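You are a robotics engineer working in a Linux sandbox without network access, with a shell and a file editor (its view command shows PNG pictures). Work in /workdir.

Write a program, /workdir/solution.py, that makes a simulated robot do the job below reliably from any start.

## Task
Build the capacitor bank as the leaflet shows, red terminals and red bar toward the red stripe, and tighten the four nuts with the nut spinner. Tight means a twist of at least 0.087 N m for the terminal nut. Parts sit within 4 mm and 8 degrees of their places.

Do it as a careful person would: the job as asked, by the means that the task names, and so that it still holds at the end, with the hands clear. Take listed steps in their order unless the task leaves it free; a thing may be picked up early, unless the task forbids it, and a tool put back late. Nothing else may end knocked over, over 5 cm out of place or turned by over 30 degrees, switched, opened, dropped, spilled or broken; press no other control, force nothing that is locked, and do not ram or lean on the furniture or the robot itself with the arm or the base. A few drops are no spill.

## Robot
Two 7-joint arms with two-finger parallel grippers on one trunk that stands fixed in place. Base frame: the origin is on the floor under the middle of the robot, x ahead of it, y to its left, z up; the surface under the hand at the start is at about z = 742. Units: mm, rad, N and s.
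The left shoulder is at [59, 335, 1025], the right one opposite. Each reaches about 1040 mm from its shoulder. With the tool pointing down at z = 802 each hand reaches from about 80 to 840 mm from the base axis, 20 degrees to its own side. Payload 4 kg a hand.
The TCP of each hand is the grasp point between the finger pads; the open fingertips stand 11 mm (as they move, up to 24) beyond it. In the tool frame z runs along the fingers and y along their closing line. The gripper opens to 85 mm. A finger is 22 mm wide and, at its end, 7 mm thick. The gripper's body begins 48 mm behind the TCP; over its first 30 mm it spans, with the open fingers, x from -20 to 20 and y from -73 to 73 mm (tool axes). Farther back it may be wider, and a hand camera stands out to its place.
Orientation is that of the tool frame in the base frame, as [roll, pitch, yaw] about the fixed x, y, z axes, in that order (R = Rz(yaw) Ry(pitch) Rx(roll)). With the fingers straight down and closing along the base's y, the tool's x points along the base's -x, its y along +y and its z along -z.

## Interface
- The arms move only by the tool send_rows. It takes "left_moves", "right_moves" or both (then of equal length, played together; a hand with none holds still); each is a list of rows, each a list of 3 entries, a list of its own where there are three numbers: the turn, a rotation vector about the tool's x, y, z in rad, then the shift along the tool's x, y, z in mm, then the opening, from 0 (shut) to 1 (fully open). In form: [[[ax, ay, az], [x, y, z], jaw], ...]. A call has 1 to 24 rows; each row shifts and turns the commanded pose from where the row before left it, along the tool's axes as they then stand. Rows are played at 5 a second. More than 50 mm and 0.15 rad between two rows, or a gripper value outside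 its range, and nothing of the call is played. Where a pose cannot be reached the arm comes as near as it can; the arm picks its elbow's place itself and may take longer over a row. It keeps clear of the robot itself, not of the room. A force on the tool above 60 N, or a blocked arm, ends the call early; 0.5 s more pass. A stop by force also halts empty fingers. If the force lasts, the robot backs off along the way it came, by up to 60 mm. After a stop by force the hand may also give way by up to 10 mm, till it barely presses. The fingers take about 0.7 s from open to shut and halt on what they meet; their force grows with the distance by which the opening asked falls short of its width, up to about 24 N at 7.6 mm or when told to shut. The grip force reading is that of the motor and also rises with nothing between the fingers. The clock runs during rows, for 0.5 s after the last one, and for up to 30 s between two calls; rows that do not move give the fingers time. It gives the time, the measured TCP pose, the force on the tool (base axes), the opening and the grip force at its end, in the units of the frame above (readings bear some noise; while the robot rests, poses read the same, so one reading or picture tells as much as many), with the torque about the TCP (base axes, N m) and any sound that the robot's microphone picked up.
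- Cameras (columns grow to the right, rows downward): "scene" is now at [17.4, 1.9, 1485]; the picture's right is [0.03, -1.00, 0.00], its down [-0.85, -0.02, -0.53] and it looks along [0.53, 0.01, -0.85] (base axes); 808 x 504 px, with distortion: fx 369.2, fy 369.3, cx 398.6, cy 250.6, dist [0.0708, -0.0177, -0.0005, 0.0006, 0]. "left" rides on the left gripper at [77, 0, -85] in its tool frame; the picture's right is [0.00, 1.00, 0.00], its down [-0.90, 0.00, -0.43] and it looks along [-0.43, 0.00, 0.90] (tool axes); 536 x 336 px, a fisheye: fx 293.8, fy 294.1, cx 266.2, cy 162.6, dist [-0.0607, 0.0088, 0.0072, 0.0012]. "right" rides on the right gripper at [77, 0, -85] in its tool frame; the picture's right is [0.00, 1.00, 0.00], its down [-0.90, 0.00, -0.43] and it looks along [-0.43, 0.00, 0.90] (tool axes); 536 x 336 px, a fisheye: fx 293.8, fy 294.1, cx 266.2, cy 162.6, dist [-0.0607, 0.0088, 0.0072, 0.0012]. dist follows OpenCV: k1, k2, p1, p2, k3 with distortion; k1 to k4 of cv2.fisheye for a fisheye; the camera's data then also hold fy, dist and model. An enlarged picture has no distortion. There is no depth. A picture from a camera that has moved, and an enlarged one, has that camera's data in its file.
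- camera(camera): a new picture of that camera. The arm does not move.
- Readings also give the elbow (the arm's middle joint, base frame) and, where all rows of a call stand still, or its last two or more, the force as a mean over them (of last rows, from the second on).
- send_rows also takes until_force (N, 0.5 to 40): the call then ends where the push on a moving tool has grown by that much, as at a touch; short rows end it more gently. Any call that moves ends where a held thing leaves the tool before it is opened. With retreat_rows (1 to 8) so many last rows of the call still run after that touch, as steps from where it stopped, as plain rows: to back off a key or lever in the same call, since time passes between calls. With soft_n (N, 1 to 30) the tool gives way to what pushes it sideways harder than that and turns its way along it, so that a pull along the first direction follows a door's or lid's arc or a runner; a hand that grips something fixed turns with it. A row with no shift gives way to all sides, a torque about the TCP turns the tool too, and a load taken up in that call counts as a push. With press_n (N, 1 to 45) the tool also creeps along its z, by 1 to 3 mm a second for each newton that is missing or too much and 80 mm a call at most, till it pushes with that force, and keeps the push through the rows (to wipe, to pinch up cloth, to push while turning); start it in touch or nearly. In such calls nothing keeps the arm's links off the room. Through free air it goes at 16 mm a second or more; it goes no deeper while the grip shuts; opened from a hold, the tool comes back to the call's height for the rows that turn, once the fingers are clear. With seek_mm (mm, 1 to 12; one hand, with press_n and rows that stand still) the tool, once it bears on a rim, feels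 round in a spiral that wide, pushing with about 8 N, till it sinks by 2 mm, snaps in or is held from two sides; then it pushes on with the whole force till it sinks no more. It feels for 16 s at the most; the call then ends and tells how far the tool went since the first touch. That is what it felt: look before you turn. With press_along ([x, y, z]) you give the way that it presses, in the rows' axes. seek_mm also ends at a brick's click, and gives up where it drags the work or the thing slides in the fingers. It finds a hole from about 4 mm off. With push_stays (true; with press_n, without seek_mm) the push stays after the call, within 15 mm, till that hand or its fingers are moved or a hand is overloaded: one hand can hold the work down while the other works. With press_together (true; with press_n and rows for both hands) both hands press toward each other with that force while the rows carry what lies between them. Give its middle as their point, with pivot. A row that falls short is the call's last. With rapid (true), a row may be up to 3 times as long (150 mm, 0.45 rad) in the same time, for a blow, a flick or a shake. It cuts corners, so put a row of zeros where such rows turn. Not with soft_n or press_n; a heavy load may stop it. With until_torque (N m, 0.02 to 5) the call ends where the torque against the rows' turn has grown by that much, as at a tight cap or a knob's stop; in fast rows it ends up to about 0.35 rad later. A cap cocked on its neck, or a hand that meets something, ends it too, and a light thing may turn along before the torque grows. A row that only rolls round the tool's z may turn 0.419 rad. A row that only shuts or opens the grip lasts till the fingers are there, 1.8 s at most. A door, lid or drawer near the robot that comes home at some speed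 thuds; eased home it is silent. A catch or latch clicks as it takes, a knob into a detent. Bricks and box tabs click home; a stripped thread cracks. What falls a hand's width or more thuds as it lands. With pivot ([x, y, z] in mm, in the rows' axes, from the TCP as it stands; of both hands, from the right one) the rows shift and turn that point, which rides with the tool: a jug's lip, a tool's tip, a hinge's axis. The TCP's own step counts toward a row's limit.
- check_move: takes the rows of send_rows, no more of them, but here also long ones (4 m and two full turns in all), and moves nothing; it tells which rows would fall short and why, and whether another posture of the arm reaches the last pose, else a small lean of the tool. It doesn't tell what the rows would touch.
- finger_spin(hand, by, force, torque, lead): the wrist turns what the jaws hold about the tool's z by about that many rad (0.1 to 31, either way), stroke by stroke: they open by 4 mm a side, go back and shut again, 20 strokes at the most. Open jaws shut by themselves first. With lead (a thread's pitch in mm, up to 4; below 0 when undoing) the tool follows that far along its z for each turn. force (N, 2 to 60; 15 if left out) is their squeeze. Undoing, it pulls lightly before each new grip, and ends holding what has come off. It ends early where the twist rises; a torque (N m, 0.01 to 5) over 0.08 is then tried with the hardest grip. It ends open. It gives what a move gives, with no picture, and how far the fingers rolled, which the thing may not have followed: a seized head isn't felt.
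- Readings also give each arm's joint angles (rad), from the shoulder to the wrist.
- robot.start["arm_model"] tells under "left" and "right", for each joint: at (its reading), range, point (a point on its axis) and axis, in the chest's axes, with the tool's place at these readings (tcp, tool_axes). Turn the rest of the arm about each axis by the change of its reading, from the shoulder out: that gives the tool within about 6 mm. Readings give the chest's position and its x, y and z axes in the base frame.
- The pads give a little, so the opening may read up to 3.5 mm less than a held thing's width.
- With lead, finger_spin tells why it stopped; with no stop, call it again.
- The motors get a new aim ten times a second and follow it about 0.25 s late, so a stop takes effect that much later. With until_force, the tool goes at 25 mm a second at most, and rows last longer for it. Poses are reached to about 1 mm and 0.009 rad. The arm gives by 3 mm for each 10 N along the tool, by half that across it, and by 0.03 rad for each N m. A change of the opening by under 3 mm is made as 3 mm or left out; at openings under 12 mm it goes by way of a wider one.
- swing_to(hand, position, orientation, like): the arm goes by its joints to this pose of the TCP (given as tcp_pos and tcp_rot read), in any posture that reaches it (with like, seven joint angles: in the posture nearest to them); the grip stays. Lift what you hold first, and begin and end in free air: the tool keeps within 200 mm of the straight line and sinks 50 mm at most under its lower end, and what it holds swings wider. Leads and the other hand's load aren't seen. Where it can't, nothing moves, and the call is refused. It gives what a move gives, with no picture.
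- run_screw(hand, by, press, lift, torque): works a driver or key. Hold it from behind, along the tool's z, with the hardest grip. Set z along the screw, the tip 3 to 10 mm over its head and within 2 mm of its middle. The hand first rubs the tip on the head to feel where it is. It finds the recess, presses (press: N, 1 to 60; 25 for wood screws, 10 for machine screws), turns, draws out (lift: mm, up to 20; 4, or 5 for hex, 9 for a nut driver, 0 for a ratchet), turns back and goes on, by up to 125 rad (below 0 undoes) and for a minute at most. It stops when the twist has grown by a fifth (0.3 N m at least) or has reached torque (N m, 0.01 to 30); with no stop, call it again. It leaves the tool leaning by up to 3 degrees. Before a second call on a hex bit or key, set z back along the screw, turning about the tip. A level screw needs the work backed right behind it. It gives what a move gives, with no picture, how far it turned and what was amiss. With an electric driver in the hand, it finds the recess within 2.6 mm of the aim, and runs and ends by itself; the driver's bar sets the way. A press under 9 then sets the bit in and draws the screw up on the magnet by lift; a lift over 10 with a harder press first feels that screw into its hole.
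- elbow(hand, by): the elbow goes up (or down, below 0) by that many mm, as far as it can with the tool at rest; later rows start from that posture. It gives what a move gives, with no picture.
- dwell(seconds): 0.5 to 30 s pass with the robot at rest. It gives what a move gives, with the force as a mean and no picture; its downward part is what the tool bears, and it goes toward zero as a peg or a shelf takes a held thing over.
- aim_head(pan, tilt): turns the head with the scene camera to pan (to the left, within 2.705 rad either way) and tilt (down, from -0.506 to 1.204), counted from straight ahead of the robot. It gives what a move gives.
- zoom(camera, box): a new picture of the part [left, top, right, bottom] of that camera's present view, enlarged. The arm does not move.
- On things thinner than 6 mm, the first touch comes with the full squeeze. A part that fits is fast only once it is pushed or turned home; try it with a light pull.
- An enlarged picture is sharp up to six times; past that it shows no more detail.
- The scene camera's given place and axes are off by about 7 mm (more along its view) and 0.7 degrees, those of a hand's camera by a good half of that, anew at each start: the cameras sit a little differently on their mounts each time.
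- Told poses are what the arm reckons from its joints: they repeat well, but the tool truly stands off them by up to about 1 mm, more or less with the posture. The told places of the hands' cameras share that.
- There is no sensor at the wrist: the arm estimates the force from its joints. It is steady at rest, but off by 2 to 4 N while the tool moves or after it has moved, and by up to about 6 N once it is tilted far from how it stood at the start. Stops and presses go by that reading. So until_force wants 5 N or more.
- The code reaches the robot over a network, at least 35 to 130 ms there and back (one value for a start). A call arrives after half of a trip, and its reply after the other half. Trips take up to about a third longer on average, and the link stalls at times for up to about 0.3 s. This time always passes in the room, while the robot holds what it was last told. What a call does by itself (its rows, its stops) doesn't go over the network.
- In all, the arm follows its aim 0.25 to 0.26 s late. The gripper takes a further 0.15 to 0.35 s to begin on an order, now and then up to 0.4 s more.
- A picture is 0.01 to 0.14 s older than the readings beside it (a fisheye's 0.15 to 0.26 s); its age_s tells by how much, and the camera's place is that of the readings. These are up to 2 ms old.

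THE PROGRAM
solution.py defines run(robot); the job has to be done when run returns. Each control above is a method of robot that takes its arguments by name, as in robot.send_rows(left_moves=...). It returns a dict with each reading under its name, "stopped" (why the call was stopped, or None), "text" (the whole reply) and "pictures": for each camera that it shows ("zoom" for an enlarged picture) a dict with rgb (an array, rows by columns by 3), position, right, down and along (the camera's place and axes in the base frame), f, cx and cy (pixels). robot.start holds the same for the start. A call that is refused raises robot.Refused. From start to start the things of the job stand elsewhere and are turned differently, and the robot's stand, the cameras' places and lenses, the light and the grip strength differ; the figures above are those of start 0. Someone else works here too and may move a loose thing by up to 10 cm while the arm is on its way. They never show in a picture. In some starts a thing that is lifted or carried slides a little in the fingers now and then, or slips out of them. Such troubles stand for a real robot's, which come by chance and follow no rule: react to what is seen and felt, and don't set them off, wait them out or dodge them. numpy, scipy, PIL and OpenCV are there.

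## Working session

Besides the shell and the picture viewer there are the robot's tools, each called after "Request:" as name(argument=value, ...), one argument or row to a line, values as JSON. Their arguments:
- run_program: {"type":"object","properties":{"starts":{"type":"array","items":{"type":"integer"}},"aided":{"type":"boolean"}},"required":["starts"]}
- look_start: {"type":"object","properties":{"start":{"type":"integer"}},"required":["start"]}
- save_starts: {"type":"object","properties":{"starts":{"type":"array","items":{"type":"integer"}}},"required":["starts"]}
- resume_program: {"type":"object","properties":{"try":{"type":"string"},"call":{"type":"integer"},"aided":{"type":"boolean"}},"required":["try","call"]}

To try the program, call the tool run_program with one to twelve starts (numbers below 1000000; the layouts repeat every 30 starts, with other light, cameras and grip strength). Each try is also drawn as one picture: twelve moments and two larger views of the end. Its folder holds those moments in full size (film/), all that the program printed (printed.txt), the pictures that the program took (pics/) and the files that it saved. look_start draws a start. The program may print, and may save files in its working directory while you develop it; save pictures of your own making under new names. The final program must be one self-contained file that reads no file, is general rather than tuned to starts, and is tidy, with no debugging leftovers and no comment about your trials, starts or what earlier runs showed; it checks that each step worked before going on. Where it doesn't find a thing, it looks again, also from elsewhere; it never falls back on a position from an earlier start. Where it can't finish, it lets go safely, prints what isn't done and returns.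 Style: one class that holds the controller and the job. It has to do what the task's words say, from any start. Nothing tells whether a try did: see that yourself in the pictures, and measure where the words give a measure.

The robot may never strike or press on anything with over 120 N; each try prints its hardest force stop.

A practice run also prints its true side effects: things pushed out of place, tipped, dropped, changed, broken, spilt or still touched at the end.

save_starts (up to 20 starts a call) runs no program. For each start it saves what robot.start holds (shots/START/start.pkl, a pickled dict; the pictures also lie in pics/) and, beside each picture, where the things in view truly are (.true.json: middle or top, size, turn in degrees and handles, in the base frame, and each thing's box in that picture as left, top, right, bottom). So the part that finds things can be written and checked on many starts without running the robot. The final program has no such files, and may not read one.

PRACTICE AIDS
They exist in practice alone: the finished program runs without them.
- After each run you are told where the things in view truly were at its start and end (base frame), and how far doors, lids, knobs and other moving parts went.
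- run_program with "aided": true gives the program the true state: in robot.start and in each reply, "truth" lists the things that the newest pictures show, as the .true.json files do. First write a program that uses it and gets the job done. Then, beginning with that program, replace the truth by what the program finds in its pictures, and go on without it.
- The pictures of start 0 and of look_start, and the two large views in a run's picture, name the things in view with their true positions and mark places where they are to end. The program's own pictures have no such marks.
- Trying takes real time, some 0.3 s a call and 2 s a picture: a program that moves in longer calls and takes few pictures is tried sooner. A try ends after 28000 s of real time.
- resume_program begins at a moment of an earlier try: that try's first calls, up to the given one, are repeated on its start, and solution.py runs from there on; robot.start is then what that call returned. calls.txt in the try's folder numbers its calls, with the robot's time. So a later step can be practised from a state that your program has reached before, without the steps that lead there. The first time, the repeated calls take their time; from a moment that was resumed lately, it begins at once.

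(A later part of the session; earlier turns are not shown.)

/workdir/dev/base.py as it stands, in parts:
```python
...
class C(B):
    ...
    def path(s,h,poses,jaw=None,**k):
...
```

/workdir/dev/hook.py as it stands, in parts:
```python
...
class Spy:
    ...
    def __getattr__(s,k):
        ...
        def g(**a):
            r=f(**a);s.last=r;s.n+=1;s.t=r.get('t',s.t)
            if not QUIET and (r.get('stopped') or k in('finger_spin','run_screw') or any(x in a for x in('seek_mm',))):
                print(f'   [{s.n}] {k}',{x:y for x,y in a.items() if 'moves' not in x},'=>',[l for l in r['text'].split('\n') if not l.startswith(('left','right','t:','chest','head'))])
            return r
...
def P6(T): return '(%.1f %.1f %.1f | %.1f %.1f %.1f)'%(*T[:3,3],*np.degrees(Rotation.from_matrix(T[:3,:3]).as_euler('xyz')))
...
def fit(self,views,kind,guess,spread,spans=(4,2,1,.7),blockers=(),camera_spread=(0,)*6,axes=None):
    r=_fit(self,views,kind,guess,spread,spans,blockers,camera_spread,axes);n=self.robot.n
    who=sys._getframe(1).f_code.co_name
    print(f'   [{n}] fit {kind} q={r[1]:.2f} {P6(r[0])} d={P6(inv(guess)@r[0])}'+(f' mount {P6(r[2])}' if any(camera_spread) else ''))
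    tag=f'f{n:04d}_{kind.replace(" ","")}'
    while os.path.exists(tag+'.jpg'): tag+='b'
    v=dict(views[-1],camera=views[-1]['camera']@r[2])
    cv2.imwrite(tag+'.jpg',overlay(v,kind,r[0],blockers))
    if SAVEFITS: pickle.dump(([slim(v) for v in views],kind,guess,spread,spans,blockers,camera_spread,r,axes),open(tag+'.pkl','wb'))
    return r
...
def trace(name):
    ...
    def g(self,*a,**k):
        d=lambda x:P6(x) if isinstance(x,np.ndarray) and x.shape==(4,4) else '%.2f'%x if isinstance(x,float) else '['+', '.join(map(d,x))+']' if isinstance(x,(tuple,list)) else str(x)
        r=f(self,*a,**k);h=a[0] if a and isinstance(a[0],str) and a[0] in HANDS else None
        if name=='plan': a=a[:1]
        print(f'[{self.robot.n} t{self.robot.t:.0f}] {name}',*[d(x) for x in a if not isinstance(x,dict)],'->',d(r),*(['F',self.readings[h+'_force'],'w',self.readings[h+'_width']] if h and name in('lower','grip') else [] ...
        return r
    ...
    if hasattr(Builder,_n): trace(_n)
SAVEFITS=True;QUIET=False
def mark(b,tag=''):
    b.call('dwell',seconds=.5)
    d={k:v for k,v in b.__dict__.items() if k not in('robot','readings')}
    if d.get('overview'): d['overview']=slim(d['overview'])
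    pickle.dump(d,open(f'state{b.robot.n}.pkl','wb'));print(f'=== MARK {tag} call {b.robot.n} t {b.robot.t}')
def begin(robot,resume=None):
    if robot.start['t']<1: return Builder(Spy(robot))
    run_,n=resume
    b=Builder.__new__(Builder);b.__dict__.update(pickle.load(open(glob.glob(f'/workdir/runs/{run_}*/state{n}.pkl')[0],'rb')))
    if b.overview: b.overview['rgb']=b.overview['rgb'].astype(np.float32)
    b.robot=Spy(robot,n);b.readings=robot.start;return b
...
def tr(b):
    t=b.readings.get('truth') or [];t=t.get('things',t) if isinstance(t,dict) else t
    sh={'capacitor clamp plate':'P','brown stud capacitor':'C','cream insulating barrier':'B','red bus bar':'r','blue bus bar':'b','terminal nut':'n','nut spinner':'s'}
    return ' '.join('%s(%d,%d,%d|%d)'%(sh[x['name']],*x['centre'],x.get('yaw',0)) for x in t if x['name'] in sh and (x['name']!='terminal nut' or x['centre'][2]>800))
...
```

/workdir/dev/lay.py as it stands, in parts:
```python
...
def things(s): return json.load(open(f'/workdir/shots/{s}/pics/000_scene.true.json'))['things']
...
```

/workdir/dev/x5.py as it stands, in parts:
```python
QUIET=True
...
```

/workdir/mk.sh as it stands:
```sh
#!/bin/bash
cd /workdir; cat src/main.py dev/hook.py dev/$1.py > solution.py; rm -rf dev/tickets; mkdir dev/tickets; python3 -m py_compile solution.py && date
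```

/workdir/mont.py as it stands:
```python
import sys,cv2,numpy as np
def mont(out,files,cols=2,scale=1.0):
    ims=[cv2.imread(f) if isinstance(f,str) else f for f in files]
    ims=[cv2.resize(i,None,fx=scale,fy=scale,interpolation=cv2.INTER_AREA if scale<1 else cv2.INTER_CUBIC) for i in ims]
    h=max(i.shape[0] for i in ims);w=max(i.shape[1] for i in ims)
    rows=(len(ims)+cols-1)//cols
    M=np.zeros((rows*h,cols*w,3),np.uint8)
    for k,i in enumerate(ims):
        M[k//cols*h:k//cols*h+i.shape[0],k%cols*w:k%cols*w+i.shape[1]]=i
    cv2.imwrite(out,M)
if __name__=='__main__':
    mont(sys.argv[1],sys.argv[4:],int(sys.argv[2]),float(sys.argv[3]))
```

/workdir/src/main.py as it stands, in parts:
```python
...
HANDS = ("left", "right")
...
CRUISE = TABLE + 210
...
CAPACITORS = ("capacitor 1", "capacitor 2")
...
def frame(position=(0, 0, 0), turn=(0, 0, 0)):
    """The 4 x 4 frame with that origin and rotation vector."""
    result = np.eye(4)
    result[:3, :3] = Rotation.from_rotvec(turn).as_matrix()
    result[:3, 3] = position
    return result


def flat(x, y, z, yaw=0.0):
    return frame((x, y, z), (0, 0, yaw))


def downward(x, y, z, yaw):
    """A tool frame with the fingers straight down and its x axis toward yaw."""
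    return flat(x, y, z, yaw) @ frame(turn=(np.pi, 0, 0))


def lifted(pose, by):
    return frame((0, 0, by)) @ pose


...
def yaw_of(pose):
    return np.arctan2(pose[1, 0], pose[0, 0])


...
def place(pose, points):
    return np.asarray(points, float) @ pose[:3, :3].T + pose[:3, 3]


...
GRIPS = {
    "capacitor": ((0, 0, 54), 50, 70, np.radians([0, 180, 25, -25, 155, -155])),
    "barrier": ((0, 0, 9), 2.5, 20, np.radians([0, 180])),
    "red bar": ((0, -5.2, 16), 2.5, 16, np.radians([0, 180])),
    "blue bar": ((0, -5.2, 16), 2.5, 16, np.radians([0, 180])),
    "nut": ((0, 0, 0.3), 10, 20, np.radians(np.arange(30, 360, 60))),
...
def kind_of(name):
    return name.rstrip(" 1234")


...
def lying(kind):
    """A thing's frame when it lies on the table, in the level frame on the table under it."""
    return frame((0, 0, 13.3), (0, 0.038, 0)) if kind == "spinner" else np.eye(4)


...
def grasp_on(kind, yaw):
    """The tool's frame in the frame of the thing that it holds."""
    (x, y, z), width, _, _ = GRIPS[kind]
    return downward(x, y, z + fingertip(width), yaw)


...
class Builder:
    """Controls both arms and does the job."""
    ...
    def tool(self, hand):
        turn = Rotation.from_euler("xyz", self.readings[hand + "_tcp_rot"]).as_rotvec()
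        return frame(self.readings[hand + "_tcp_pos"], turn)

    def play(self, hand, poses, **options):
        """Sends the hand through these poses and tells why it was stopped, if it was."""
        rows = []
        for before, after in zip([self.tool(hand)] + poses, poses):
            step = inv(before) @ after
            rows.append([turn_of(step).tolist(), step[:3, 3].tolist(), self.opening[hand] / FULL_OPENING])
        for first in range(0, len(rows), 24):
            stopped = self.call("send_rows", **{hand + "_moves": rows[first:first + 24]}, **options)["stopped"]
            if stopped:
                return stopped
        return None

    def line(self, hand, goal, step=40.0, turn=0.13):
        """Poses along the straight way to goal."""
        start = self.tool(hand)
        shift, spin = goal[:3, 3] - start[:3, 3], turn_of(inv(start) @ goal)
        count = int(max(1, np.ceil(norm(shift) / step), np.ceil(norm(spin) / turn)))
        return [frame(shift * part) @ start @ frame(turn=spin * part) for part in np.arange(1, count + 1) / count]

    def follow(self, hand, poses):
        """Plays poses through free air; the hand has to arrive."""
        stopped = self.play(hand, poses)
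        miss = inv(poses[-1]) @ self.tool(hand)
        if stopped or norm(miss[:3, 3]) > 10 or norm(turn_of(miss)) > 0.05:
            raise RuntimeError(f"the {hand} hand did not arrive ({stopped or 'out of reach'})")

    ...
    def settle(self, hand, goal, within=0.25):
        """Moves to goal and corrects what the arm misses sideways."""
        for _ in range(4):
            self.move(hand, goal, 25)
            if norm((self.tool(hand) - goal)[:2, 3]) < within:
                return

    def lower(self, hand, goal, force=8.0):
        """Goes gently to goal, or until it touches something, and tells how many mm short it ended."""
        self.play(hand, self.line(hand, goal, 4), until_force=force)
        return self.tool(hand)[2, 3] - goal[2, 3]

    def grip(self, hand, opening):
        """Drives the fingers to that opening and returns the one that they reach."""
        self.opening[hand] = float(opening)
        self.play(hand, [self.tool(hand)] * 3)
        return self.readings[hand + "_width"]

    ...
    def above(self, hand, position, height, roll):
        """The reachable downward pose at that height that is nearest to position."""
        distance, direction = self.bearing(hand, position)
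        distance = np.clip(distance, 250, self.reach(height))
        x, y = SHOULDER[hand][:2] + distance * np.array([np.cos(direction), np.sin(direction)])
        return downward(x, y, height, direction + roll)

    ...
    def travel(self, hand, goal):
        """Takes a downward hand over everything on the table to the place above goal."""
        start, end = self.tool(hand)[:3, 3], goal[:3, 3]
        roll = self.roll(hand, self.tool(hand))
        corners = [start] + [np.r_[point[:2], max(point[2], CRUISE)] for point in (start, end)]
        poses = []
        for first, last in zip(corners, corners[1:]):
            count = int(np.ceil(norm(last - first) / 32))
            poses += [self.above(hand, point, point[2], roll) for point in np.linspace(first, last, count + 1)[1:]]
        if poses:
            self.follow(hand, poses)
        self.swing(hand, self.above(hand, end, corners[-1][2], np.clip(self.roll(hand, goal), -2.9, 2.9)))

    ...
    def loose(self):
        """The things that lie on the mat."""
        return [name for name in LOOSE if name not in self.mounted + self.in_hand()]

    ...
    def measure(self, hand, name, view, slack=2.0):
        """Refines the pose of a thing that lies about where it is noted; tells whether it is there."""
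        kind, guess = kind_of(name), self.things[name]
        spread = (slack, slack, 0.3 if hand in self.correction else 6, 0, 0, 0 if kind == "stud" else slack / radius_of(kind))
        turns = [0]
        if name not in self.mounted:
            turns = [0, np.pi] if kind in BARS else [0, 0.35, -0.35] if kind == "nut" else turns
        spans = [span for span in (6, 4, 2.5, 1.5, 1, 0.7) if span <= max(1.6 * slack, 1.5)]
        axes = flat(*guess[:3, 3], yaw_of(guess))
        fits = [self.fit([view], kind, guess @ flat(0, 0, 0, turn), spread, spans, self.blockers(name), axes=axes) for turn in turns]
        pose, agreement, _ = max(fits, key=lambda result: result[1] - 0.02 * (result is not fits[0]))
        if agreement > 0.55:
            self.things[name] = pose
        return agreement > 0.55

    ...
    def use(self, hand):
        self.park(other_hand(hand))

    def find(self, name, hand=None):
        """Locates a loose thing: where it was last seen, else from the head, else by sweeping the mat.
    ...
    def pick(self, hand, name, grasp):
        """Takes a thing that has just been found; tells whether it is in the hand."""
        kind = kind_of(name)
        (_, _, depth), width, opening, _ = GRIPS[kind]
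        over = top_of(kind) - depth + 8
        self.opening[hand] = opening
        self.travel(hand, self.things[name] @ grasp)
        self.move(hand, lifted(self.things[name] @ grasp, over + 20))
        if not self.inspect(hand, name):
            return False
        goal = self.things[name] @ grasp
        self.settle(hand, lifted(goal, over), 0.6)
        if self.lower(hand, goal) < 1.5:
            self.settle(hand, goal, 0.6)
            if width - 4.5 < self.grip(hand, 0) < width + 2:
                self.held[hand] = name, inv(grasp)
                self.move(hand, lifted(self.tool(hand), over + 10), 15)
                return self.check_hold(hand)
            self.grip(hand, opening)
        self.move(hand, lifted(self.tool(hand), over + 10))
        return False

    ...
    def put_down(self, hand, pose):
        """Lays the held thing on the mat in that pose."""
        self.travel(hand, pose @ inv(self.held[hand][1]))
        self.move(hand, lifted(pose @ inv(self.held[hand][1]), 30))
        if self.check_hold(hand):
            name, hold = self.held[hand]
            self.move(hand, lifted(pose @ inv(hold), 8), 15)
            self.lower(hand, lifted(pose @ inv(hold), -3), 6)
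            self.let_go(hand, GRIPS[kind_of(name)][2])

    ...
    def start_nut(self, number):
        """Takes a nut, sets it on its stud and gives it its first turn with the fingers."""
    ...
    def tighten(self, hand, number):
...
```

```bash
cd /workdir; python3 - <<'E'
s=open('src/main.py').read()
def rep(a,b,n=1):
    global s
    assert s.count(a)==n,(a,s.count(a))
    s=s.replace(a,b)
rep('''        self.spinner_home = None
''','''        self.homes = {}
''')
rep('''        if self.spinner_home is None:
            self.find("spinner")
            self.spinner_home = self.things["spinner"]
''','')
rep('''        if norm((self.things["spinner"] - self.spinner_home)[:3, 3]) < 110:
            self.spinner_home = self.things["spinner"]
''','')
s=s.replace('self.spinner_home','self.homes["spinner"]')
rep('''        goal = self.things[name] @ grasp
        self.settle(hand, lifted(goal, over), 0.6)
        if self.lower(hand, goal) < 1.5:
            self.settle(hand, goal, 0.6)
            if width - 4.5 < self.grip(hand, 0) < width + 2:
''','''        goal = self.things[name] @ grasp
        self.settle(hand, lifted(goal, over), 0.6)
        if self.lower(hand, goal) < 1.5:
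            self.settle(hand, goal, 0.6)
            if max(width - 4.5, width / 2) < self.grip(hand, 0) < width + 2:
                self.homes.setdefault(name, self.things[name])
''')
rep('''        rows = []
        for before''','''        poses, rows = self.line(hand, poses[0], 45, 0.14) + poses[1:], []
        for before''')
rep('self.follow(hand, self.line(hand, poses[0]) + poses[1:])','self.follow(hand, poses)')
open('src/main.py','w').write(s)
E
cat > dev/mock.py <<'E'
from t import *
import main
class Refused(Exception): pass
class R:
    Refused=Refused
    def __init__(s):
        s.T={'left':downward(478,259,1083,np.pi),'right':downward(440,-135,1050,np.pi)};s.w={h:85. for h in HANDS};s.n=0;s.tw=0;s.b=None;s.start=s.rd();s.start['pictures']={}
    def rd(s,stop=None):
        s.n+=1;r={'stopped':stop}
        for h in HANDS:
            r[h+'_tcp_pos']=s.T[h][:3,3]+np.random.randn(3)*.1;r[h+'_tcp_rot']=Rotation.from_matrix(s.T[h][:3,:3]).as_euler('xyz');r[h+'_width']=s.w[h];r[h+'_wrist_torque']=[0,0,s.tw]
        return r
    def send_rows(s,left_moves=None,right_moves=None,**o):
        h,rows=('left',left_moves) if left_moves else('right',right_moves);assert 1<=len(rows)<=24
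        stop=None;s.tw=s.tw+.015 if o.get('press_n')==15 else 0
        for i,(a,t,j) in enumerate(rows):
            assert norm(t)<=50 and 0<=j<=1 and(norm(a)<=.15 or norm(a[:2])<1e-6 and norm(a)<.419),(a,t)
            s.T[h]=s.T[h]@frame(t,a)
            if j>0: s.w[h]=j*85
            elif s.w[h]>getattr(s,'cw'+h,0)+3 or getattr(s,'o'+h,1)>0: s.w[h]=s.width(h);setattr(s,'cw'+h,s.w[h])
            setattr(s,'o'+h,j)
            if 'until_torque' in o and i==8 and np.random.rand()<.3: stop='torque';break
        return s.rd(stop)
    def width(s,h):
        P=s.T[h][:3,3]
        if P[2]>1000: return 29.3 if P[2]>1060 else 27.2
        return GRIPS[kind_of(min((n for n in s.b.things if kind_of(n) in GRIPS),key=lambda n:norm((s.b.things[n]@grasp_on(kind_of(n),0))[:3,3]-P)))][1]
    def swing_to(s,hand,position,orientation,like):
        s.T[hand]=frame(position,Rotation.from_euler('xyz',orientation).as_rotvec());return s.rd()
    def dwell(s,seconds): return s.rd()
    def aim_head(s,**a): return s.rd()
W={'plate':flat(435,51,742,-1.62),'holder':flat(551,106,742,-1.38),'spinner':flat(486,-267,742,.2)@lying('spinner'),'barrier':flat(400,-120,742,1),'red bar':flat(560,-60,742,2),'blue bar':flat(330,200,742,2),'capacitor 1':flat(320,-30,742,0),'capacitor 2':flat(500,250,742,1),'leaflet':flat(700,0,742,-1.57)}
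class B(Builder):
    def survey(s):
        for n in s.loose(): s.note(n,s.things.get(n,W[n]))
    def sight(s,h,n,p): s.use(h);s.travel(h,s.above(h,p,CRUISE,0));return True
    def look(s,*a): return {}
    def fit(s,v,k,g,*a,**kw): return g,.9,np.eye(4)
    def measure(s,h,n,v,slack=2):
        if n=='nut 1' and len(s.tight)==4 and not hasattr(s,'x'): s.x=1;s.things[n]=frame((0,2,0))@s.things[n];s.back=1
        elif n=='nut 1' and getattr(s,'back',0): s.back=0;s.things[n]=frame((0,-2,0))@s.things[n];print('straightened')
        return True
r=R();b=r.b=B(r);b.work();print(r.n,b.tight,b.mounted)
E
cd dev; python3 mock.py; python3 -m pyflakes ../src/main.py 2>&1 | head
```

```text
straightened
The bank is built and its four nuts are tight.
396 ['1', '2', '3', '4'] ['capacitor 1', 'capacitor 2', 'barrier', 'red bar', 'blue bar', 'nut 1', 'nut 2', 'nut 3', 'nut 4']
python3.13: No module named pyflakes/workdir/src/main.py:393: UserWarning: Gimbal lock detected. Setting third angle to zero since it is not possible to uniquely determine all angles.
  self.readings = getattr(self.robot, name)(**arguments)
```

```bash
cd /workdir; cat >> dev/hook.py <<'E'
_stroke=Builder.stroke
def stroke(self,hand,start,tip,wobble,idle):
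    log=[];play=self.play
    def spy(h,poses,**o):
        s=play(h,poses,**o);r=self.readings;z=(place(self.tool(h),tip)-place(start,tip))
        if o.get('press_n')==15: log.append('%.2f'%(self.twist(h)-np.mean(idle)))
        elif o: log.append('%s(%.1f %.1f %.1f)%s'%('L' if 'until_force' in o else 'T',*z,'@%.2f!'%((yaw_of(start)-yaw_of(self.tool(h))+.3)%(2*np.pi)-.3) if s and 'press_n' in o else ''))
        return s
    self.play=spy
    try: r=_stroke(self,hand,start,tip,wobble,idle)
    finally:
        del self.play
        print(f'[{self.robot.n} t{self.robot.t:.0f} r{real()-T0:.0f}] stroke w{wobble}',*log,'idle %.2f'%np.mean(idle),'elbow',self.readings[hand+'_elbow'],tr(self))
    return r
Builder.stroke=stroke
E
python3 - <<'E'
h=open('/workdir/dev/hook.py').read()
h=h.replace("if not QUIET and (r.get('stopped') or","if not QUIET and ((r.get('stopped') and 'until_force' not in a and 'until_torque' not in a) or")
h=h.replace("""    tag=f'f{n:04d}_{kind.replace(" ","")}'
    while os.path.exists(tag+'.jpg'): tag+='b'
""","""    tag=f'f{n:04d}_{kind.replace(" ","")}'
    if r[1]<=BEST.get(tag,-1): return r
    BEST[tag]=r[1]
""").replace("""    print(f'   [{n}] fit {kind} q=""","""    if r[1]>BEST.get(f'f{n:04d}_{kind.replace(" ","")}',-1)+.02: print(f'   [{n}] fit {kind} q=""").replace("SAVEFITS=True;","BEST={};SAVEFITS=True;")
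h=h.replace("""        r=f(self,*a,**k);h=""","""        r=f(self,*a,**k)
        if name=='lower' and sys._getframe(1).f_code.co_name=='stroke': return r
        h=""")
h=h.replace("""if name in('lower','grip') else []""","""if name in('lower','grip') else []""")
h=h.replace("""if h and name in('lower','grip') else []))""","""if h and name in('lower','grip') else [P6(self.held[h][1]),*([place(self.held[h][1],(134.3,0,0))] if self.held[h][0]=='spinner' else [])] if name=='check_hold' and r else []))""")
open('/workdir/dev/hook.py','w').write(h)
E
cat > dev/x6.py <<'E'
def run(robot):
    b=begin(robot,('012',371));h='left';b.bank=b.things['plate'];b.tight=[];b.homes={'spinner':b.things['spinner']}
    for k in('stud 1','stud 2'): b.things.pop(k,None)
    try:
        T=b.tool(h)@frame(turn=(0,0,-.25));b.play(h,[lifted(T,z) for z in(1,4,8,12,20,30)])
        b.tighten(h,'1');print(tr(b))
        b.return_spinner(h);mark(b,'returned')
        for n in '34': b.start_nut(n);print(tr(b))
        for c in CAPACITORS: b.straighten(c);print(tr(b))
    except Exception: traceback.print_exc(file=sys.stdout)
E
./mk.sh x6
```

```text
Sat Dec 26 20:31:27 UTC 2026
```

Request:
resume_program(
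  try="014_start43",
  call=421,
)

```text
start 43: the program ran to its end; ended at 1112 s after 202 calls; force stops 0; side effects: none; picture: runs/017_start43/film.png
truly, at the start (base frame, mm): capacitor clamp plate middle [434.0, 52.0, 756.0], turned -93.0 degrees; brown stud capacitor middle [418.0, 186.0, 790.0], turned 77.0 degrees; brown stud capacitor middle [463.0, -147.0, 790.0], turned -149.0 degrees; cream insulating barrier middle [293.0, 33.0, 753.0], turned 124.0 degrees; red bus bar middle [586.0, -70.0, 755.0], turned 146.0 degrees; blue bus bar middle [396.0, -147.0, 755.0], turned 79.0 degrees; terminal nut middle [539.0, 168.0, 760.0], turned -79.0 degrees; terminal nut middle [547.0, 127.0, 760.0], turned -79.0 degrees; terminal nut middle [555.0, 86.0, 760.0], turned -79.0 degrees; terminal nut middle [563.0, 44.0, 760.0], turned -79.0 degrees; wooden peg holder middle [551.0, 106.0, 752.0], turned -79.0 degrees; nut spinner middle [506.0, -262.0, 757.0], turned 13.0 degrees; capacitor bank leaflet middle [756.0, 58.0, 874.0], turned -94.0 degrees; yellow test lead middle [395.0, -423.0, 744.0]; green test lead middle [285.0, -423.0, 744.0]
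truly, at the end (base frame, mm): capacitor clamp plate middle [435.0, 51.0, 756.0], turned -93.0 degrees; brown stud capacitor middle [433.0, 20.0, 795.0], turned -93.0 degrees; brown stud capacitor middle [436.0, 82.0, 795.0], turned -97.0 degrees; cream insulating barrier middle [434.0, 50.0, 838.0], turned 88.0 degrees; red bus bar middle [424.0, 51.0, 846.0], turned -91.0 degrees; blue bus bar middle [446.0, 50.0, 846.0], turned 88.0 degrees; terminal nut middle [425.0, 83.0, 837.0], turned -81.0 degrees; terminal nut middle [444.0, 19.0, 843.0], turned 25.0 degrees; terminal nut middle [422.0, 20.0, 843.0], turned 141.0 degrees; terminal nut middle [447.0, 80.0, 843.0], turned 149.0 degrees; wooden peg holder middle [551.0, 106.0, 752.0], turned -79.0 degrees; capacitor bank leaflet middle [756.0, 58.0, 874.0], turned -94.0 degrees; nut spinner middle [506.0, -261.0, 757.0], turned 13.0 degrees; yellow test lead middle [395.0, -423.0, 744.0]; yellow banana plug middle [372.0, -572.0, 748.0], turned -91.0 degrees; yellow banana plug middle [417.0, -572.0, 748.0], turned -90.0 degrees
47.5 81.7 841.9 | 0.0 0.0 147.6) d=(0.9 0.2 0.3 | 0.0 0.0 -0.1)
[512 t1043 r503] sees left (435.9 82.5 828.9 | 180.0 0.0 -92.9) [plate, nut 1, nut 4] -> True
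[517 t1050 r513] lower left (436.9 83.3 829.3 | -180.0 0.0 -95.8) -> -0.18 F [-0.8, -1.2, 2.8] w 64.0
[520 t1054 r519] grip left 0 -> 50.00 F [-1.4, -1.0, 2.2] w 50.0
[522 t1057 r527] grip left 64 -> 64.00 F [-0.8, -0.4, 2.4] w 64.0
   [527] fit plate q=0.86 (435.1 51.2 741.8 | 0.0 0.0 -92.9) d=(0.0 0.3 0.3 | 0.0 0.0 0.1)
   [529] fit nut q=1.00 (425.6 83.7 841.5 | 0.0 0.0 39.6) d=(-1.3 -0.4 -0.2 | 0.0 0.0 0.7)
   [531] fit nut q=1.00 (447.0 81.1 842.5 | 0.0 0.0 148.9) d=(0.4 0.9 0.2 | 0.0 0.0 1.2)
[531 t1065 r541] sees left (436.5 82.2 829.3 | -180.0 0.0 -93.0) [plate, nut 1, nut 4] -> True
[535 t1072 r550] lower left (436.3 82.4 829.6 | 180.0 0.0 -94.9) -> -0.11 F [-1.0, 0.8, 3.0] w 64.0
[537 t1074 r554] grip left 0 -> 50.00 F [-0.8, 0.9, 2.7] w 50.0
[539 t1077 r560] grip left 64 -> 64.00 F [-0.8, -0.5, 1.3] w 64.0
   [544] fit plate q=0.86 (434.9 51.1 742.0 | 0.0 0.0 -92.9) d=(0.1 -0.3 0.3 | 0.0 0.0 -0.0)
   [546] fit nut q=1.00 (425.3 83.8 841.5 | 0.0 0.0 39.8) d=(0.0 0.2 -0.2 | 0.0 0.0 0.3)
   [548] fit nut q=1.00 (446.6 81.3 842.9 | 0.0 0.0 149.5) d=(0.2 -0.2 0.2 | 0.0 0.0 0.6)
[548 t1085 r574] sees left (436.7 82.1 829.6 | -180.0 0.0 -92.9) [plate, nut 1, nut 4] -> True
[548 t1085 r574] straighten capacitor 1 -> None

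   [552] fit plate q=0.88 (435.1 50.9 742.3 | 0.0 0.0 -92.8) d=(0.2 0.2 0.3 | 0.0 0.0 0.1)
   [554] fit nut q=0.97 (423.1 22.0 842.6 | 0.0 0.0 135.7) d=(1.0 0.2 0.2 | 0.0 0.0 0.5)
   [554] fit nut q=1.00 (423.1 21.9 842.6 | 0.0 0.0 137.6) d=(1.0 -0.1 0.2 | 0.0 0.0 -17.6)
   [556] fit nut q=1.00 (444.6 18.8 842.6 | 0.0 0.0 19.6) d=(-0.6 0.9 0.2 | 0.0 0.0 -1.3)
[556 t1091 r585] sees left (433.3 20.1 829.9 | 180.0 0.0 -92.9) [plate, nut 3, nut 2] -> True
[560 t1098 r593] lower left (433.9 20.4 830.1 | -180.0 0.0 -95.6) -> -0.44 F [1.2, 0.0, 1.6] w 64.0
[562 t1100 r597] grip left 0 -> 50.00 F [0.6, 0.2, 1.2] w 50.0
[564 t1103 r605] grip left 64 -> 64.00 F [0.2, 0.2, 1.2] w 64.0
   [569] fit plate q=0.93 (435.1 50.8 742.5 | 0.0 0.0 -92.8) d=(0.1 0.0 0.2 | 0.0 0.0 -0.0)
   [571] fit nut q=1.00 (422.6 20.7 842.9 | 0.0 0.0 141.4) d=(-0.4 1.2 0.2 | 0.0 0.0 3.8)
   [573] fit nut q=1.00 (444.2 19.8 843.0 | 0.0 0.0 25.4) d=(-0.0 1.2 0.2 | 0.0 0.0 5.8)
[573 t1112 r619] sees left (433.6 20.0 830.1 | 180.0 0.0 -92.8) [plate, nut 3, nut 2] -> True
[573 t1112 r619] straighten capacitor 2 -> None
```

```bash
cd /workdir; cut -c1-260 runs/017*/printed.txt | head -130
```

```text
   [376] fit nut q=0.57 (425.8 83.6 841.2 | 0.0 0.0 33.4) d=(0.0 0.7 -0.0 | 0.0 0.0 7.1)
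   [376] fit nut q=1.00 (425.5 83.6 841.3 | 0.0 0.0 54.9) d=(0.1 0.9 0.1 | 0.0 0.0 8.6)
[376 t818 r44] sees left (426.1 82.9 1040.3 | 180.0 0.0 114.5) [nut 1] -> True
   [380] fit spinner q=0.81 (459.2 10.8 1009.5 | 132.7 89.6 157.2) d=(0.4 0.1 0.3 | 0.0 0.1 0.1)
[380 t821 r50] check_hold left -> True (0.1 0.3 60.4 | -44.9 -89.9 -45.1) [  0.29   0.15 194.66]
[389 t835 r88] stroke w0.5 L(0.9 0.4 -5.7) T(0.8 1.0 -6.7)@1.56! 0.26 0.16 0.21 idle -0.05 elbow [189.9, 281.1, 1421.9] 
[389 t835 r88] tighten left 1 -> None

   [400] fit spinner q=0.88 (422.6 13.1 1030.1 | 93.6 89.8 -6.1) d=(-0.1 0.1 -0.0 | -0.0 0.1 0.1)
[400 t858 r136] check_hold left -> True (0.3 0.3 60.3 | -45.5 -89.7 -44.5) [  0.78  -0.24 194.56]
solution.py:1331: UserWarning: Gimbal lock detected. Setting third angle to zero since it is not possible to uniquely determine all angles.
  print(f'[{self.robot.n} t{self.robot.t:.0f} r{real()-T0:.0f}] {name}',*[d(x) for x in a if not isinstance(x,dict)],'->',d(r),*(['F',self.readings[h+'_force'],'w',self.readings[h+'_width']] if h and name in('lower','grip') else [P6(self.held[h][1]),*([place(s
[402 t863 r146] lower right (420.0 0.0 1030.0 | -80.0 90.0 0.0) -> -0.10 F [1.6, -0.9, 0.7] w 56.0
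[404 t866 r151] grip right 0 -> 27.20 F [1.1, -1.6, 0.2] w 27.2
[405 t867 r153] grip left 56 -> 56.40 F [-0.9, 1.7, 0.5] w 56.4
[406 t869 r156] hand_over right (0.0 0.0 13.5 | 180.0 0.0 0.0) 27 -> None
   [416] fit spinner q=0.92 (485.4 -267.4 781.4 | -0.2 3.6 13.0) d=(-0.0 -0.4 -3.0 | -0.0 1.4 0.1)
[416 t892 r199] check_hold right -> True (-0.0 0.4 16.5 | 180.0 -1.4 -0.1) [134.22   0.2   19.83]
[418 t895 r203] lower right (485.9 -266.1 767.7 | 180.0 0.8 12.8) 6 -> 0.46 F [-1.4, 0.2, 0.0] w 27.2
[419 t897 r205] grip right 50 -> 50.00 F [-1.9, 0.2, -0.1] w 50.0
[420 t898 r206] let_go right 50 -> None
[420 t898 r206] put_down right (485.8 -266.6 754.2 | -0.0 2.2 12.9) -> None
[420 t898 r206] return_spinner left -> None
=== MARK returned call 421 t 899.1
   [427] fit holder q=0.96 (550.9 106.5 741.7 | 0.0 0.0 -79.2) d=(0.5 -1.3 -0.2 | 0.0 0.0 0.8)
[427 t914 r228] sight left holder [551.05 106.17 741.57] -> True
   [429] fit nut q=0.30 (539.3 169.1 757.7 | 0.0 0.0 -92.0) d=(-0.7 0.3 -0.0 | 0.0 0.0 -12.7)
   [429] fit nut q=0.37 (539.5 169.0 757.7 | 0.0 0.0 -103.2) d=(-0.7 0.3 -0.0 | 0.0 0.0 -3.9)
   [431] fit nut q=0.27 (547.2 127.0 757.7 | 0.0 0.0 -74.4) d=(0.2 0.2 -0.0 | 0.0 0.0 4.9)
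   [431] fit nut q=0.30 (547.3 127.3 757.7 | 0.0 0.0 -57.7) d=(0.0 0.4 -0.0 | 0.0 0.0 1.4)
   [433] fit nut q=1.00 (555.2 85.7 757.8 | 0.0 0.0 -79.2) d=(0.2 0.4 0.1 | 0.0 0.0 -0.0)
[433 t918 r237] plan nut -> [1, left, (0.0 0.0 24.3 | 180.0 0.0 30.0), 0]
   [438] fit nut q=1.00 (554.8 85.9 758.1 | 0.0 0.0 -79.1) d=(-0.3 -0.4 0.2 | 0.0 0.0 0.1)
[440 t932 r256] lower left (554.8 85.9 782.4 | 180.0 0.0 -49.1) -> 0.14 F [-1.5, -0.6, 1.3] w 20.3
[442 t934 r259] grip left 0 -> 10.10 F [-1.4, -0.3, 0.7] w 10.1
   [445] fit nut q=1.00 (554.1 85.9 780.6 | -0.1 0.2 -79.4) d=(0.3 0.1 0.1 | -0.1 0.0 -0.2)
[445 t936 r265] check_hold left -> True (0.3 0.1 24.2 | 179.9 -0.0 30.2)
[445 t936 r265] pick left nut (0.0 0.0 24.3 | 180.0 0.0 30.0) -> True
[445 t936 r265] fetch nut [(422.7 20.1 842.1 | 0.0 0.0 -92.9), (422.7 20.1 842.1 | 0.0 0.0 87.1)] -> [left, 0]
   [449] fit stud q=0.70 (423.8 21.4 842.1 | 0.0 0.0 -92.9) d=(-1.3 1.0 0.0 | 0.0 0.0 0.0)
[449 t949 r293] sees left (422.8 19.8 866.3 | 180.0 0.0 108.1) [stud] -> True
   [454] fit nut q=0.95 (424.1 22.0 867.4 | -0.5 -0.3 78.2) d=(-0.3 0.2 0.2 | -0.1 0.0 -0.0)
[454 t954 r303] check_hold left -> True (0.2 -0.3 24.0 | 179.8 -0.1 30.2)
[456 t956 r309] lower left (424.1 21.3 862.1 | 180.0 0.0 108.3) 5 -> 3.62 F [-2.3, 0.3, 3.0] w 10.1
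[459 t968 r349] grip left 14 -> 14.10 F [-1.8, 0.2, 1.6] w 14.1
[460 t969 r351] let_go left 14 30 -> None
   [462] fit nut q=0.97 (423.1 22.1 841.2 | 0.0 0.0 135.1) d=(1.0 0.0 0.1 | 0.0 0.0 0.3)
[462 t970 r354] start_nut 3 -> None

   [466] fit holder q=0.99 (551.2 106.0 741.6 | 0.0 0.0 -79.1) d=(-0.3 1.4 -0.3 | 0.0 0.0 0.9)
[466 t977 r364] sight left holder [550.89 106.48 741.69] -> True
   [468] fit nut q=0.30 (539.2 167.3 757.5 | 0.0 0.0 -79.5) d=(0.5 -0.2 -0.0 | 0.0 0.0 -0.4)
   [470] fit nut q=0.33 (546.9 126.5 757.6 | 0.0 0.0 -84.0) d=(0.1 -0.3 -0.0 | 0.0 0.0 -4.8)
   [472] fit nut q=0.33 (554.9 85.4 757.6 | 0.0 0.0 -75.1) d=(-0.1 -0.3 -0.0 | 0.0 0.0 4.0)
   [472] fit nut q=0.37 (554.7 85.3 757.6 | 0.0 0.0 -98.5) d=(0.2 -0.5 -0.0 | 0.0 0.0 0.7)
   [474] fit nut q=1.00 (562.8 44.3 757.7 | 0.0 0.0 -78.9) d=(-0.3 -0.2 0.2 | 0.0 0.0 0.2)
[474 t982 r376] plan nut -> [1, left, (0.0 0.0 24.3 | 180.0 0.0 30.0), 0]
   [479] fit nut q=1.00 (562.5 44.8 758.0 | 0.0 0.0 -79.3) d=(-0.5 -0.2 0.2 | 0.0 0.0 -0.3)
[481 t996 r396] lower left (562.5 44.8 782.3 | 180.0 0.0 -49.3) -> -0.65 F [-1.2, 0.9, 2.5] w 19.9
[483 t998 r400] grip left 0 -> 10.10 F [-1.0, 0.7, 2.1] w 10.1
   [486] fit nut q=1.00 (562.5 44.4 781.0 | 0.2 0.0 -79.2) d=(0.8 0.3 -0.5 | -0.0 -0.1 -0.3)
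[486 t1000 r406] check_hold left -> True (0.8 0.1 24.8 | 180.0 0.1 30.3)
[486 t1000 r406] pick left nut (0.0 0.0 24.3 | 180.0 0.0 30.0) -> True
[486 t1000 r406] fetch nut [(447.8 80.9 842.1 | 0.0 0.0 -92.9), (447.8 80.9 842.1 | 0.0 0.0 87.1)] -> [left, 0]
   [490] fit stud q=0.68 (447.8 81.3 842.1 | 0.0 0.0 -92.9) d=(-0.3 -0.0 0.0 | 0.0 0.0 0.0)
[490 t1013 r432] sees left (448.1 80.2 866.9 | 180.0 0.0 115.8) [stud] -> True
   [495] fit nut q=0.90 (447.7 81.0 867.8 | -0.1 0.1 85.5) d=(-0.1 -0.0 0.7 | -0.1 0.1 -0.0)
[495 t1018 r442] check_hold left -> True (0.7 0.1 24.1 | 179.9 -0.1 30.3)
[498 t1020 r449] lower left (448.0 80.6 862.2 | 180.0 0.0 115.8) 5 -> 4.20 F [-1.7, -0.2, 2.5] w 10.1
[501 t1031 r483] grip left 14 -> 14.10 F [-0.4, 0.6, 1.2] w 14.1
[502 t1032 r484] let_go left 14 30 -> None
   [504] fit nut q=1.00 (447.8 81.8 841.3 | 0.0 0.0 147.8) d=(0.3 -0.4 0.2 | 0.0 0.0 0.2)
[504 t1033 r487] start_nut 4 -> None

   [508] fit plate q=0.84 (434.9 51.2 741.4 | 0.0 0.0 -93.0) d=(0.3 0.6 0.3 | 0.0 0.0 -0.1)
   [510] fit nut q=1.00 (426.2 84.9 841.4 | 0.0 0.0 38.8) d=(1.4 0.9 -0.2 | 0.0 0.0 -16.0)
   [512] fit nut q=1.00 (447.5 81.7 841.9 | 0.0 0.0 147.6) d=(0.9 0.2 0.3 | 0.0 0.0 -0.1)
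[512 t1043 r503] sees left (435.9 82.5 828.9 | 180.0 0.0 -92.9) [plate, nut 1, nut 4] -> True
[517 t1050 r513] lower left (436.9 83.3 829.3 | -180.0 0.0 -95.8) -> -0.18 F [-0.8, -1.2, 2.8] w 64.0
[520 t1054 r519] grip left 0 -> 50.00 F [-1.4, -1.0, 2.2] w 50.0
[522 t1057 r527] grip left 64 -> 64.00 F [-0.8, -0.4, 2.4] w 64.0
   [527] fit plate q=0.86 (435.1 51.2 741.8 | 0.0 0.0 -92.9) d=(0.0 0.3 0.3 | 0.0 0.0 0.1)
   [529] fit nut q=1.00 (425.6 83.7 841.5 | 0.0 0.0 39.6) d=(-1.3 -0.4 -0.2 | 0.0 0.0 0.7)
   [531] fit nut q=1.00 (447.0 81.1 842.5 | 0.0 0.0 148.9) d=(0.4 0.9 0.2 | 0.0 0.0 1.2)
[531 t1065 r541] sees left (436.5 82.2 829.3 | -180.0 0.0 -93.0) [plate, nut 1, nut 4] -> True
[535 t1072 r550] lower left (436.3 82.4 829.6 | 180.0 0.0 -94.9) -> -0.11 F [-1.0, 0.8, 3.0] w 64.0
[537 t1074 r554] grip left 0 -> 50.00 F [-0.8, 0.9, 2.7] w 50.0
[539 t1077 r560] grip left 64 -> 64.00 F [-0.8, -0.5, 1.3] w 64.0
   [544] fit plate q=0.86 (434.9 51.1 742.0 | 0.0 0.0 -92.9) d=(0.1 -0.3 0.3 | 0.0 0.0 -0.0)
   [546] fit nut q=1.00 (425.3 83.8 841.5 | 0.0 0.0 39.8) d=(0.0 0.2 -0.2 | 0.0 0.0 0.3)
   [548] fit nut q=1.00 (446.6 81.3 842.9 | 0.0 0.0 149.5) d=(0.2 -0.2 0.2 | 0.0 0.0 0.6)
[548 t1085 r574] sees left (436.7 82.1 829.6 | -180.0 0.0 -92.9) [plate, nut 1, nut 4] -> True
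[548 t1085 r574] straighten capacitor 1 -> None

   [552] fit plate q=0.88 (435.1 50.9 742.3 | 0.0 0.0 -92.8) d=(0.2 0.2 0.3 | 0.0 0.0 0.1)
   [554] fit nut q=0.97 (423.1 22.0 842.6 | 0.0 0.0 135.7) d=(1.0 0.2 0.2 | 0.0 0.0 0.5)
   [554] fit nut q=1.00 (423.1 21.9 842.6 | 0.0 0.0 137.6) d=(1.0 -0.1 0.2 | 0.0 0.0 -17.6)
   [556] fit nut q=1.00 (444.6 18.8 842.6 | 0.0 0.0 19.6) d=(-0.6 0.9 0.2 | 0.0 0.0 -1.3)
[556 t1091 r585] sees left (433.3 20.1 829.9 | 180.0 0.0 -92.9) [plate, nut 3, nut 2] -> True
[560 t1098 r593] lower left (433.9 20.4 830.1 | -180.0 0.0 -95.6) -> -0.44 F [1.2, 0.0, 1.6] w 64.0
[562 t1100 r597] grip left 0 -> 50.00 F [0.6, 0.2, 1.2] w 50.0
[564 t1103 r605] grip left 64 -> 64.00 F [0.2, 0.2, 1.2] w 64.0
   [569] fit plate q=0.93 (435.1 50.8 742.5 | 0.0 0.0 -92.8) d=(0.1 0.0 0.2 | 0.0 0.0 -0.0)
   [571] fit nut q=1.00 (422.6 20.7 842.9 | 0.0 0.0 141.4) d=(-0.4 1.2 0.2 | 0.0 0.0 3.8)
   [573] fit nut q=1.00 (444.2 19.8 843.0 | 0.0 0.0 25.4) d=(-0.0 1.2 0.2 | 0.0 0.0 5.8)
[573 t1112 r619] sees left (433.6 20.0 830.1 | 180.0 0.0 -92.8) [plate, nut 3, nut 2] -> True
[573 t1112 r619] straighten capacitor 2 -> None
```

View /workdir/runs/017_start43/film.png

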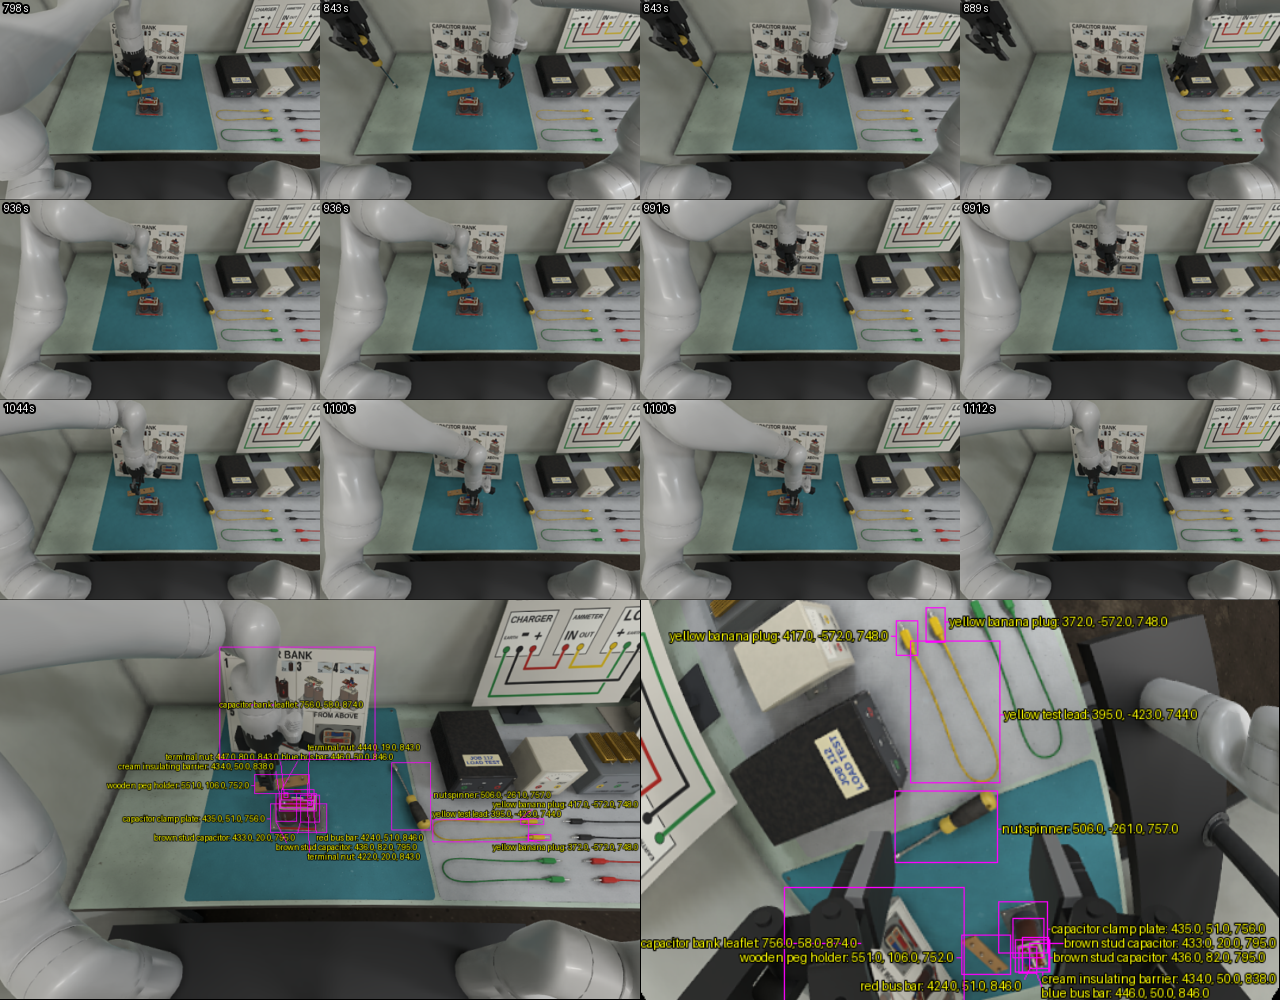

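```bash
cd /workdir; df -h . | tail -1; python3 - <<'E'
s=open('src/main.py').read()
def rep(a,b,n=1):
    global s
    assert s.count(a)==n,(a,s.count(a))
    s=s.replace(a,b)
rep('0.3 if hand in self.correction else 6','0 if hand in self.correction else 6')
rep('self.lower(hand, lifted(pose @ inv(hold), -3), 6)','self.lower(hand, lifted(pose @ inv(hold), -5), 6)')
rep('''    def straighten(self, name):
        """Turns a capacitor back in its ring if the nuts have dragged it round."""
''','''    def straighten(self, name):
        """Turns a capacitor back in its ring, since turning its nuts drags it clockwise.

        Before the tightening it is set a little the other way; after it only the play of the whole bank is left.
        """
        target, near_enough, most = np.radians((0, 4, 3) if self.tight else (3, 2, 12))
''')
rep('''            if abs(twist) < np.radians(3 if tries_left else 7):
                return
''','''            if abs(twist - target) < near_enough or (not tries_left and abs(twist) < np.radians(7.5)):
                return
''')
rep('''                before, after = (middle @ flat(0, 0, 0, turn) @ grasp for turn in (twist / 2, -twist / 2))
''','''                before, after = (middle @ flat(0, 0, 0, half * np.clip(twist - target, -most, most)) @ grasp for half in (0.5, -0.5))
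''')
rep('''        steps += [("tightening the nuts and laying the spinner back", self.tighten_nuts)]
        steps += [(f"straightening the {name}", self.straighten, name) for name in CAPACITORS]
''','''        straightening = [(f"straightening the {name}", self.straighten, name) for name in CAPACITORS]
        steps += straightening + [("tightening the nuts and laying the spinner back", self.tighten_nuts)] + straightening
''')
open('src/main.py','w').write(s)
h=open('dev/hook.py').read()
h=h.replace("if SAVEFITS: pickle","if SAVEFITS and (r[1]<.75 or any(camera_spread)): pickle")
h=h.replace("            r=f(**a);s.last=r","            if real()-T0>LIMIT: raise SystemError('real-time limit of the trial')\n            r=f(**a);s.last=r")
h=h.replace("T0=real()\n","T0=real();LIMIT=6600\nimport warnings;warnings.simplefilter('ignore')\n")
h+='''
_attempt=Builder.attempt
def attempt(self,step,*a):
    r=_attempt(self,step,*a);mark(self,step.__name__+' '+' '.join(a));return r
Builder.attempt=attempt
'''
open('dev/hook.py','w').write(h)
E
cat > dev/x7.py <<'E'
def run(robot):
    print('began at',T0)
    try: begin(robot).work()
    except Exception: traceback.print_exc(file=sys.stdout)
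E
cd dev; python3 mock.py 2>&1 | grep -v -i warn; cd ..; ./mk.sh x7
```

```text
/dev/vda        252G  2.3G   79G   3% /
  self.readings = getattr(self.robot, name)(**arguments)
straightened
The bank is built and its four nuts are tight.
427 ['1', '2', '3', '4'] ['capacitor 1', 'capacitor 2', 'barrier', 'red bar', 'blue bar', 'nut 1', 'nut 2', 'nut 3', 'nut 4']
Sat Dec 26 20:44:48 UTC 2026
```

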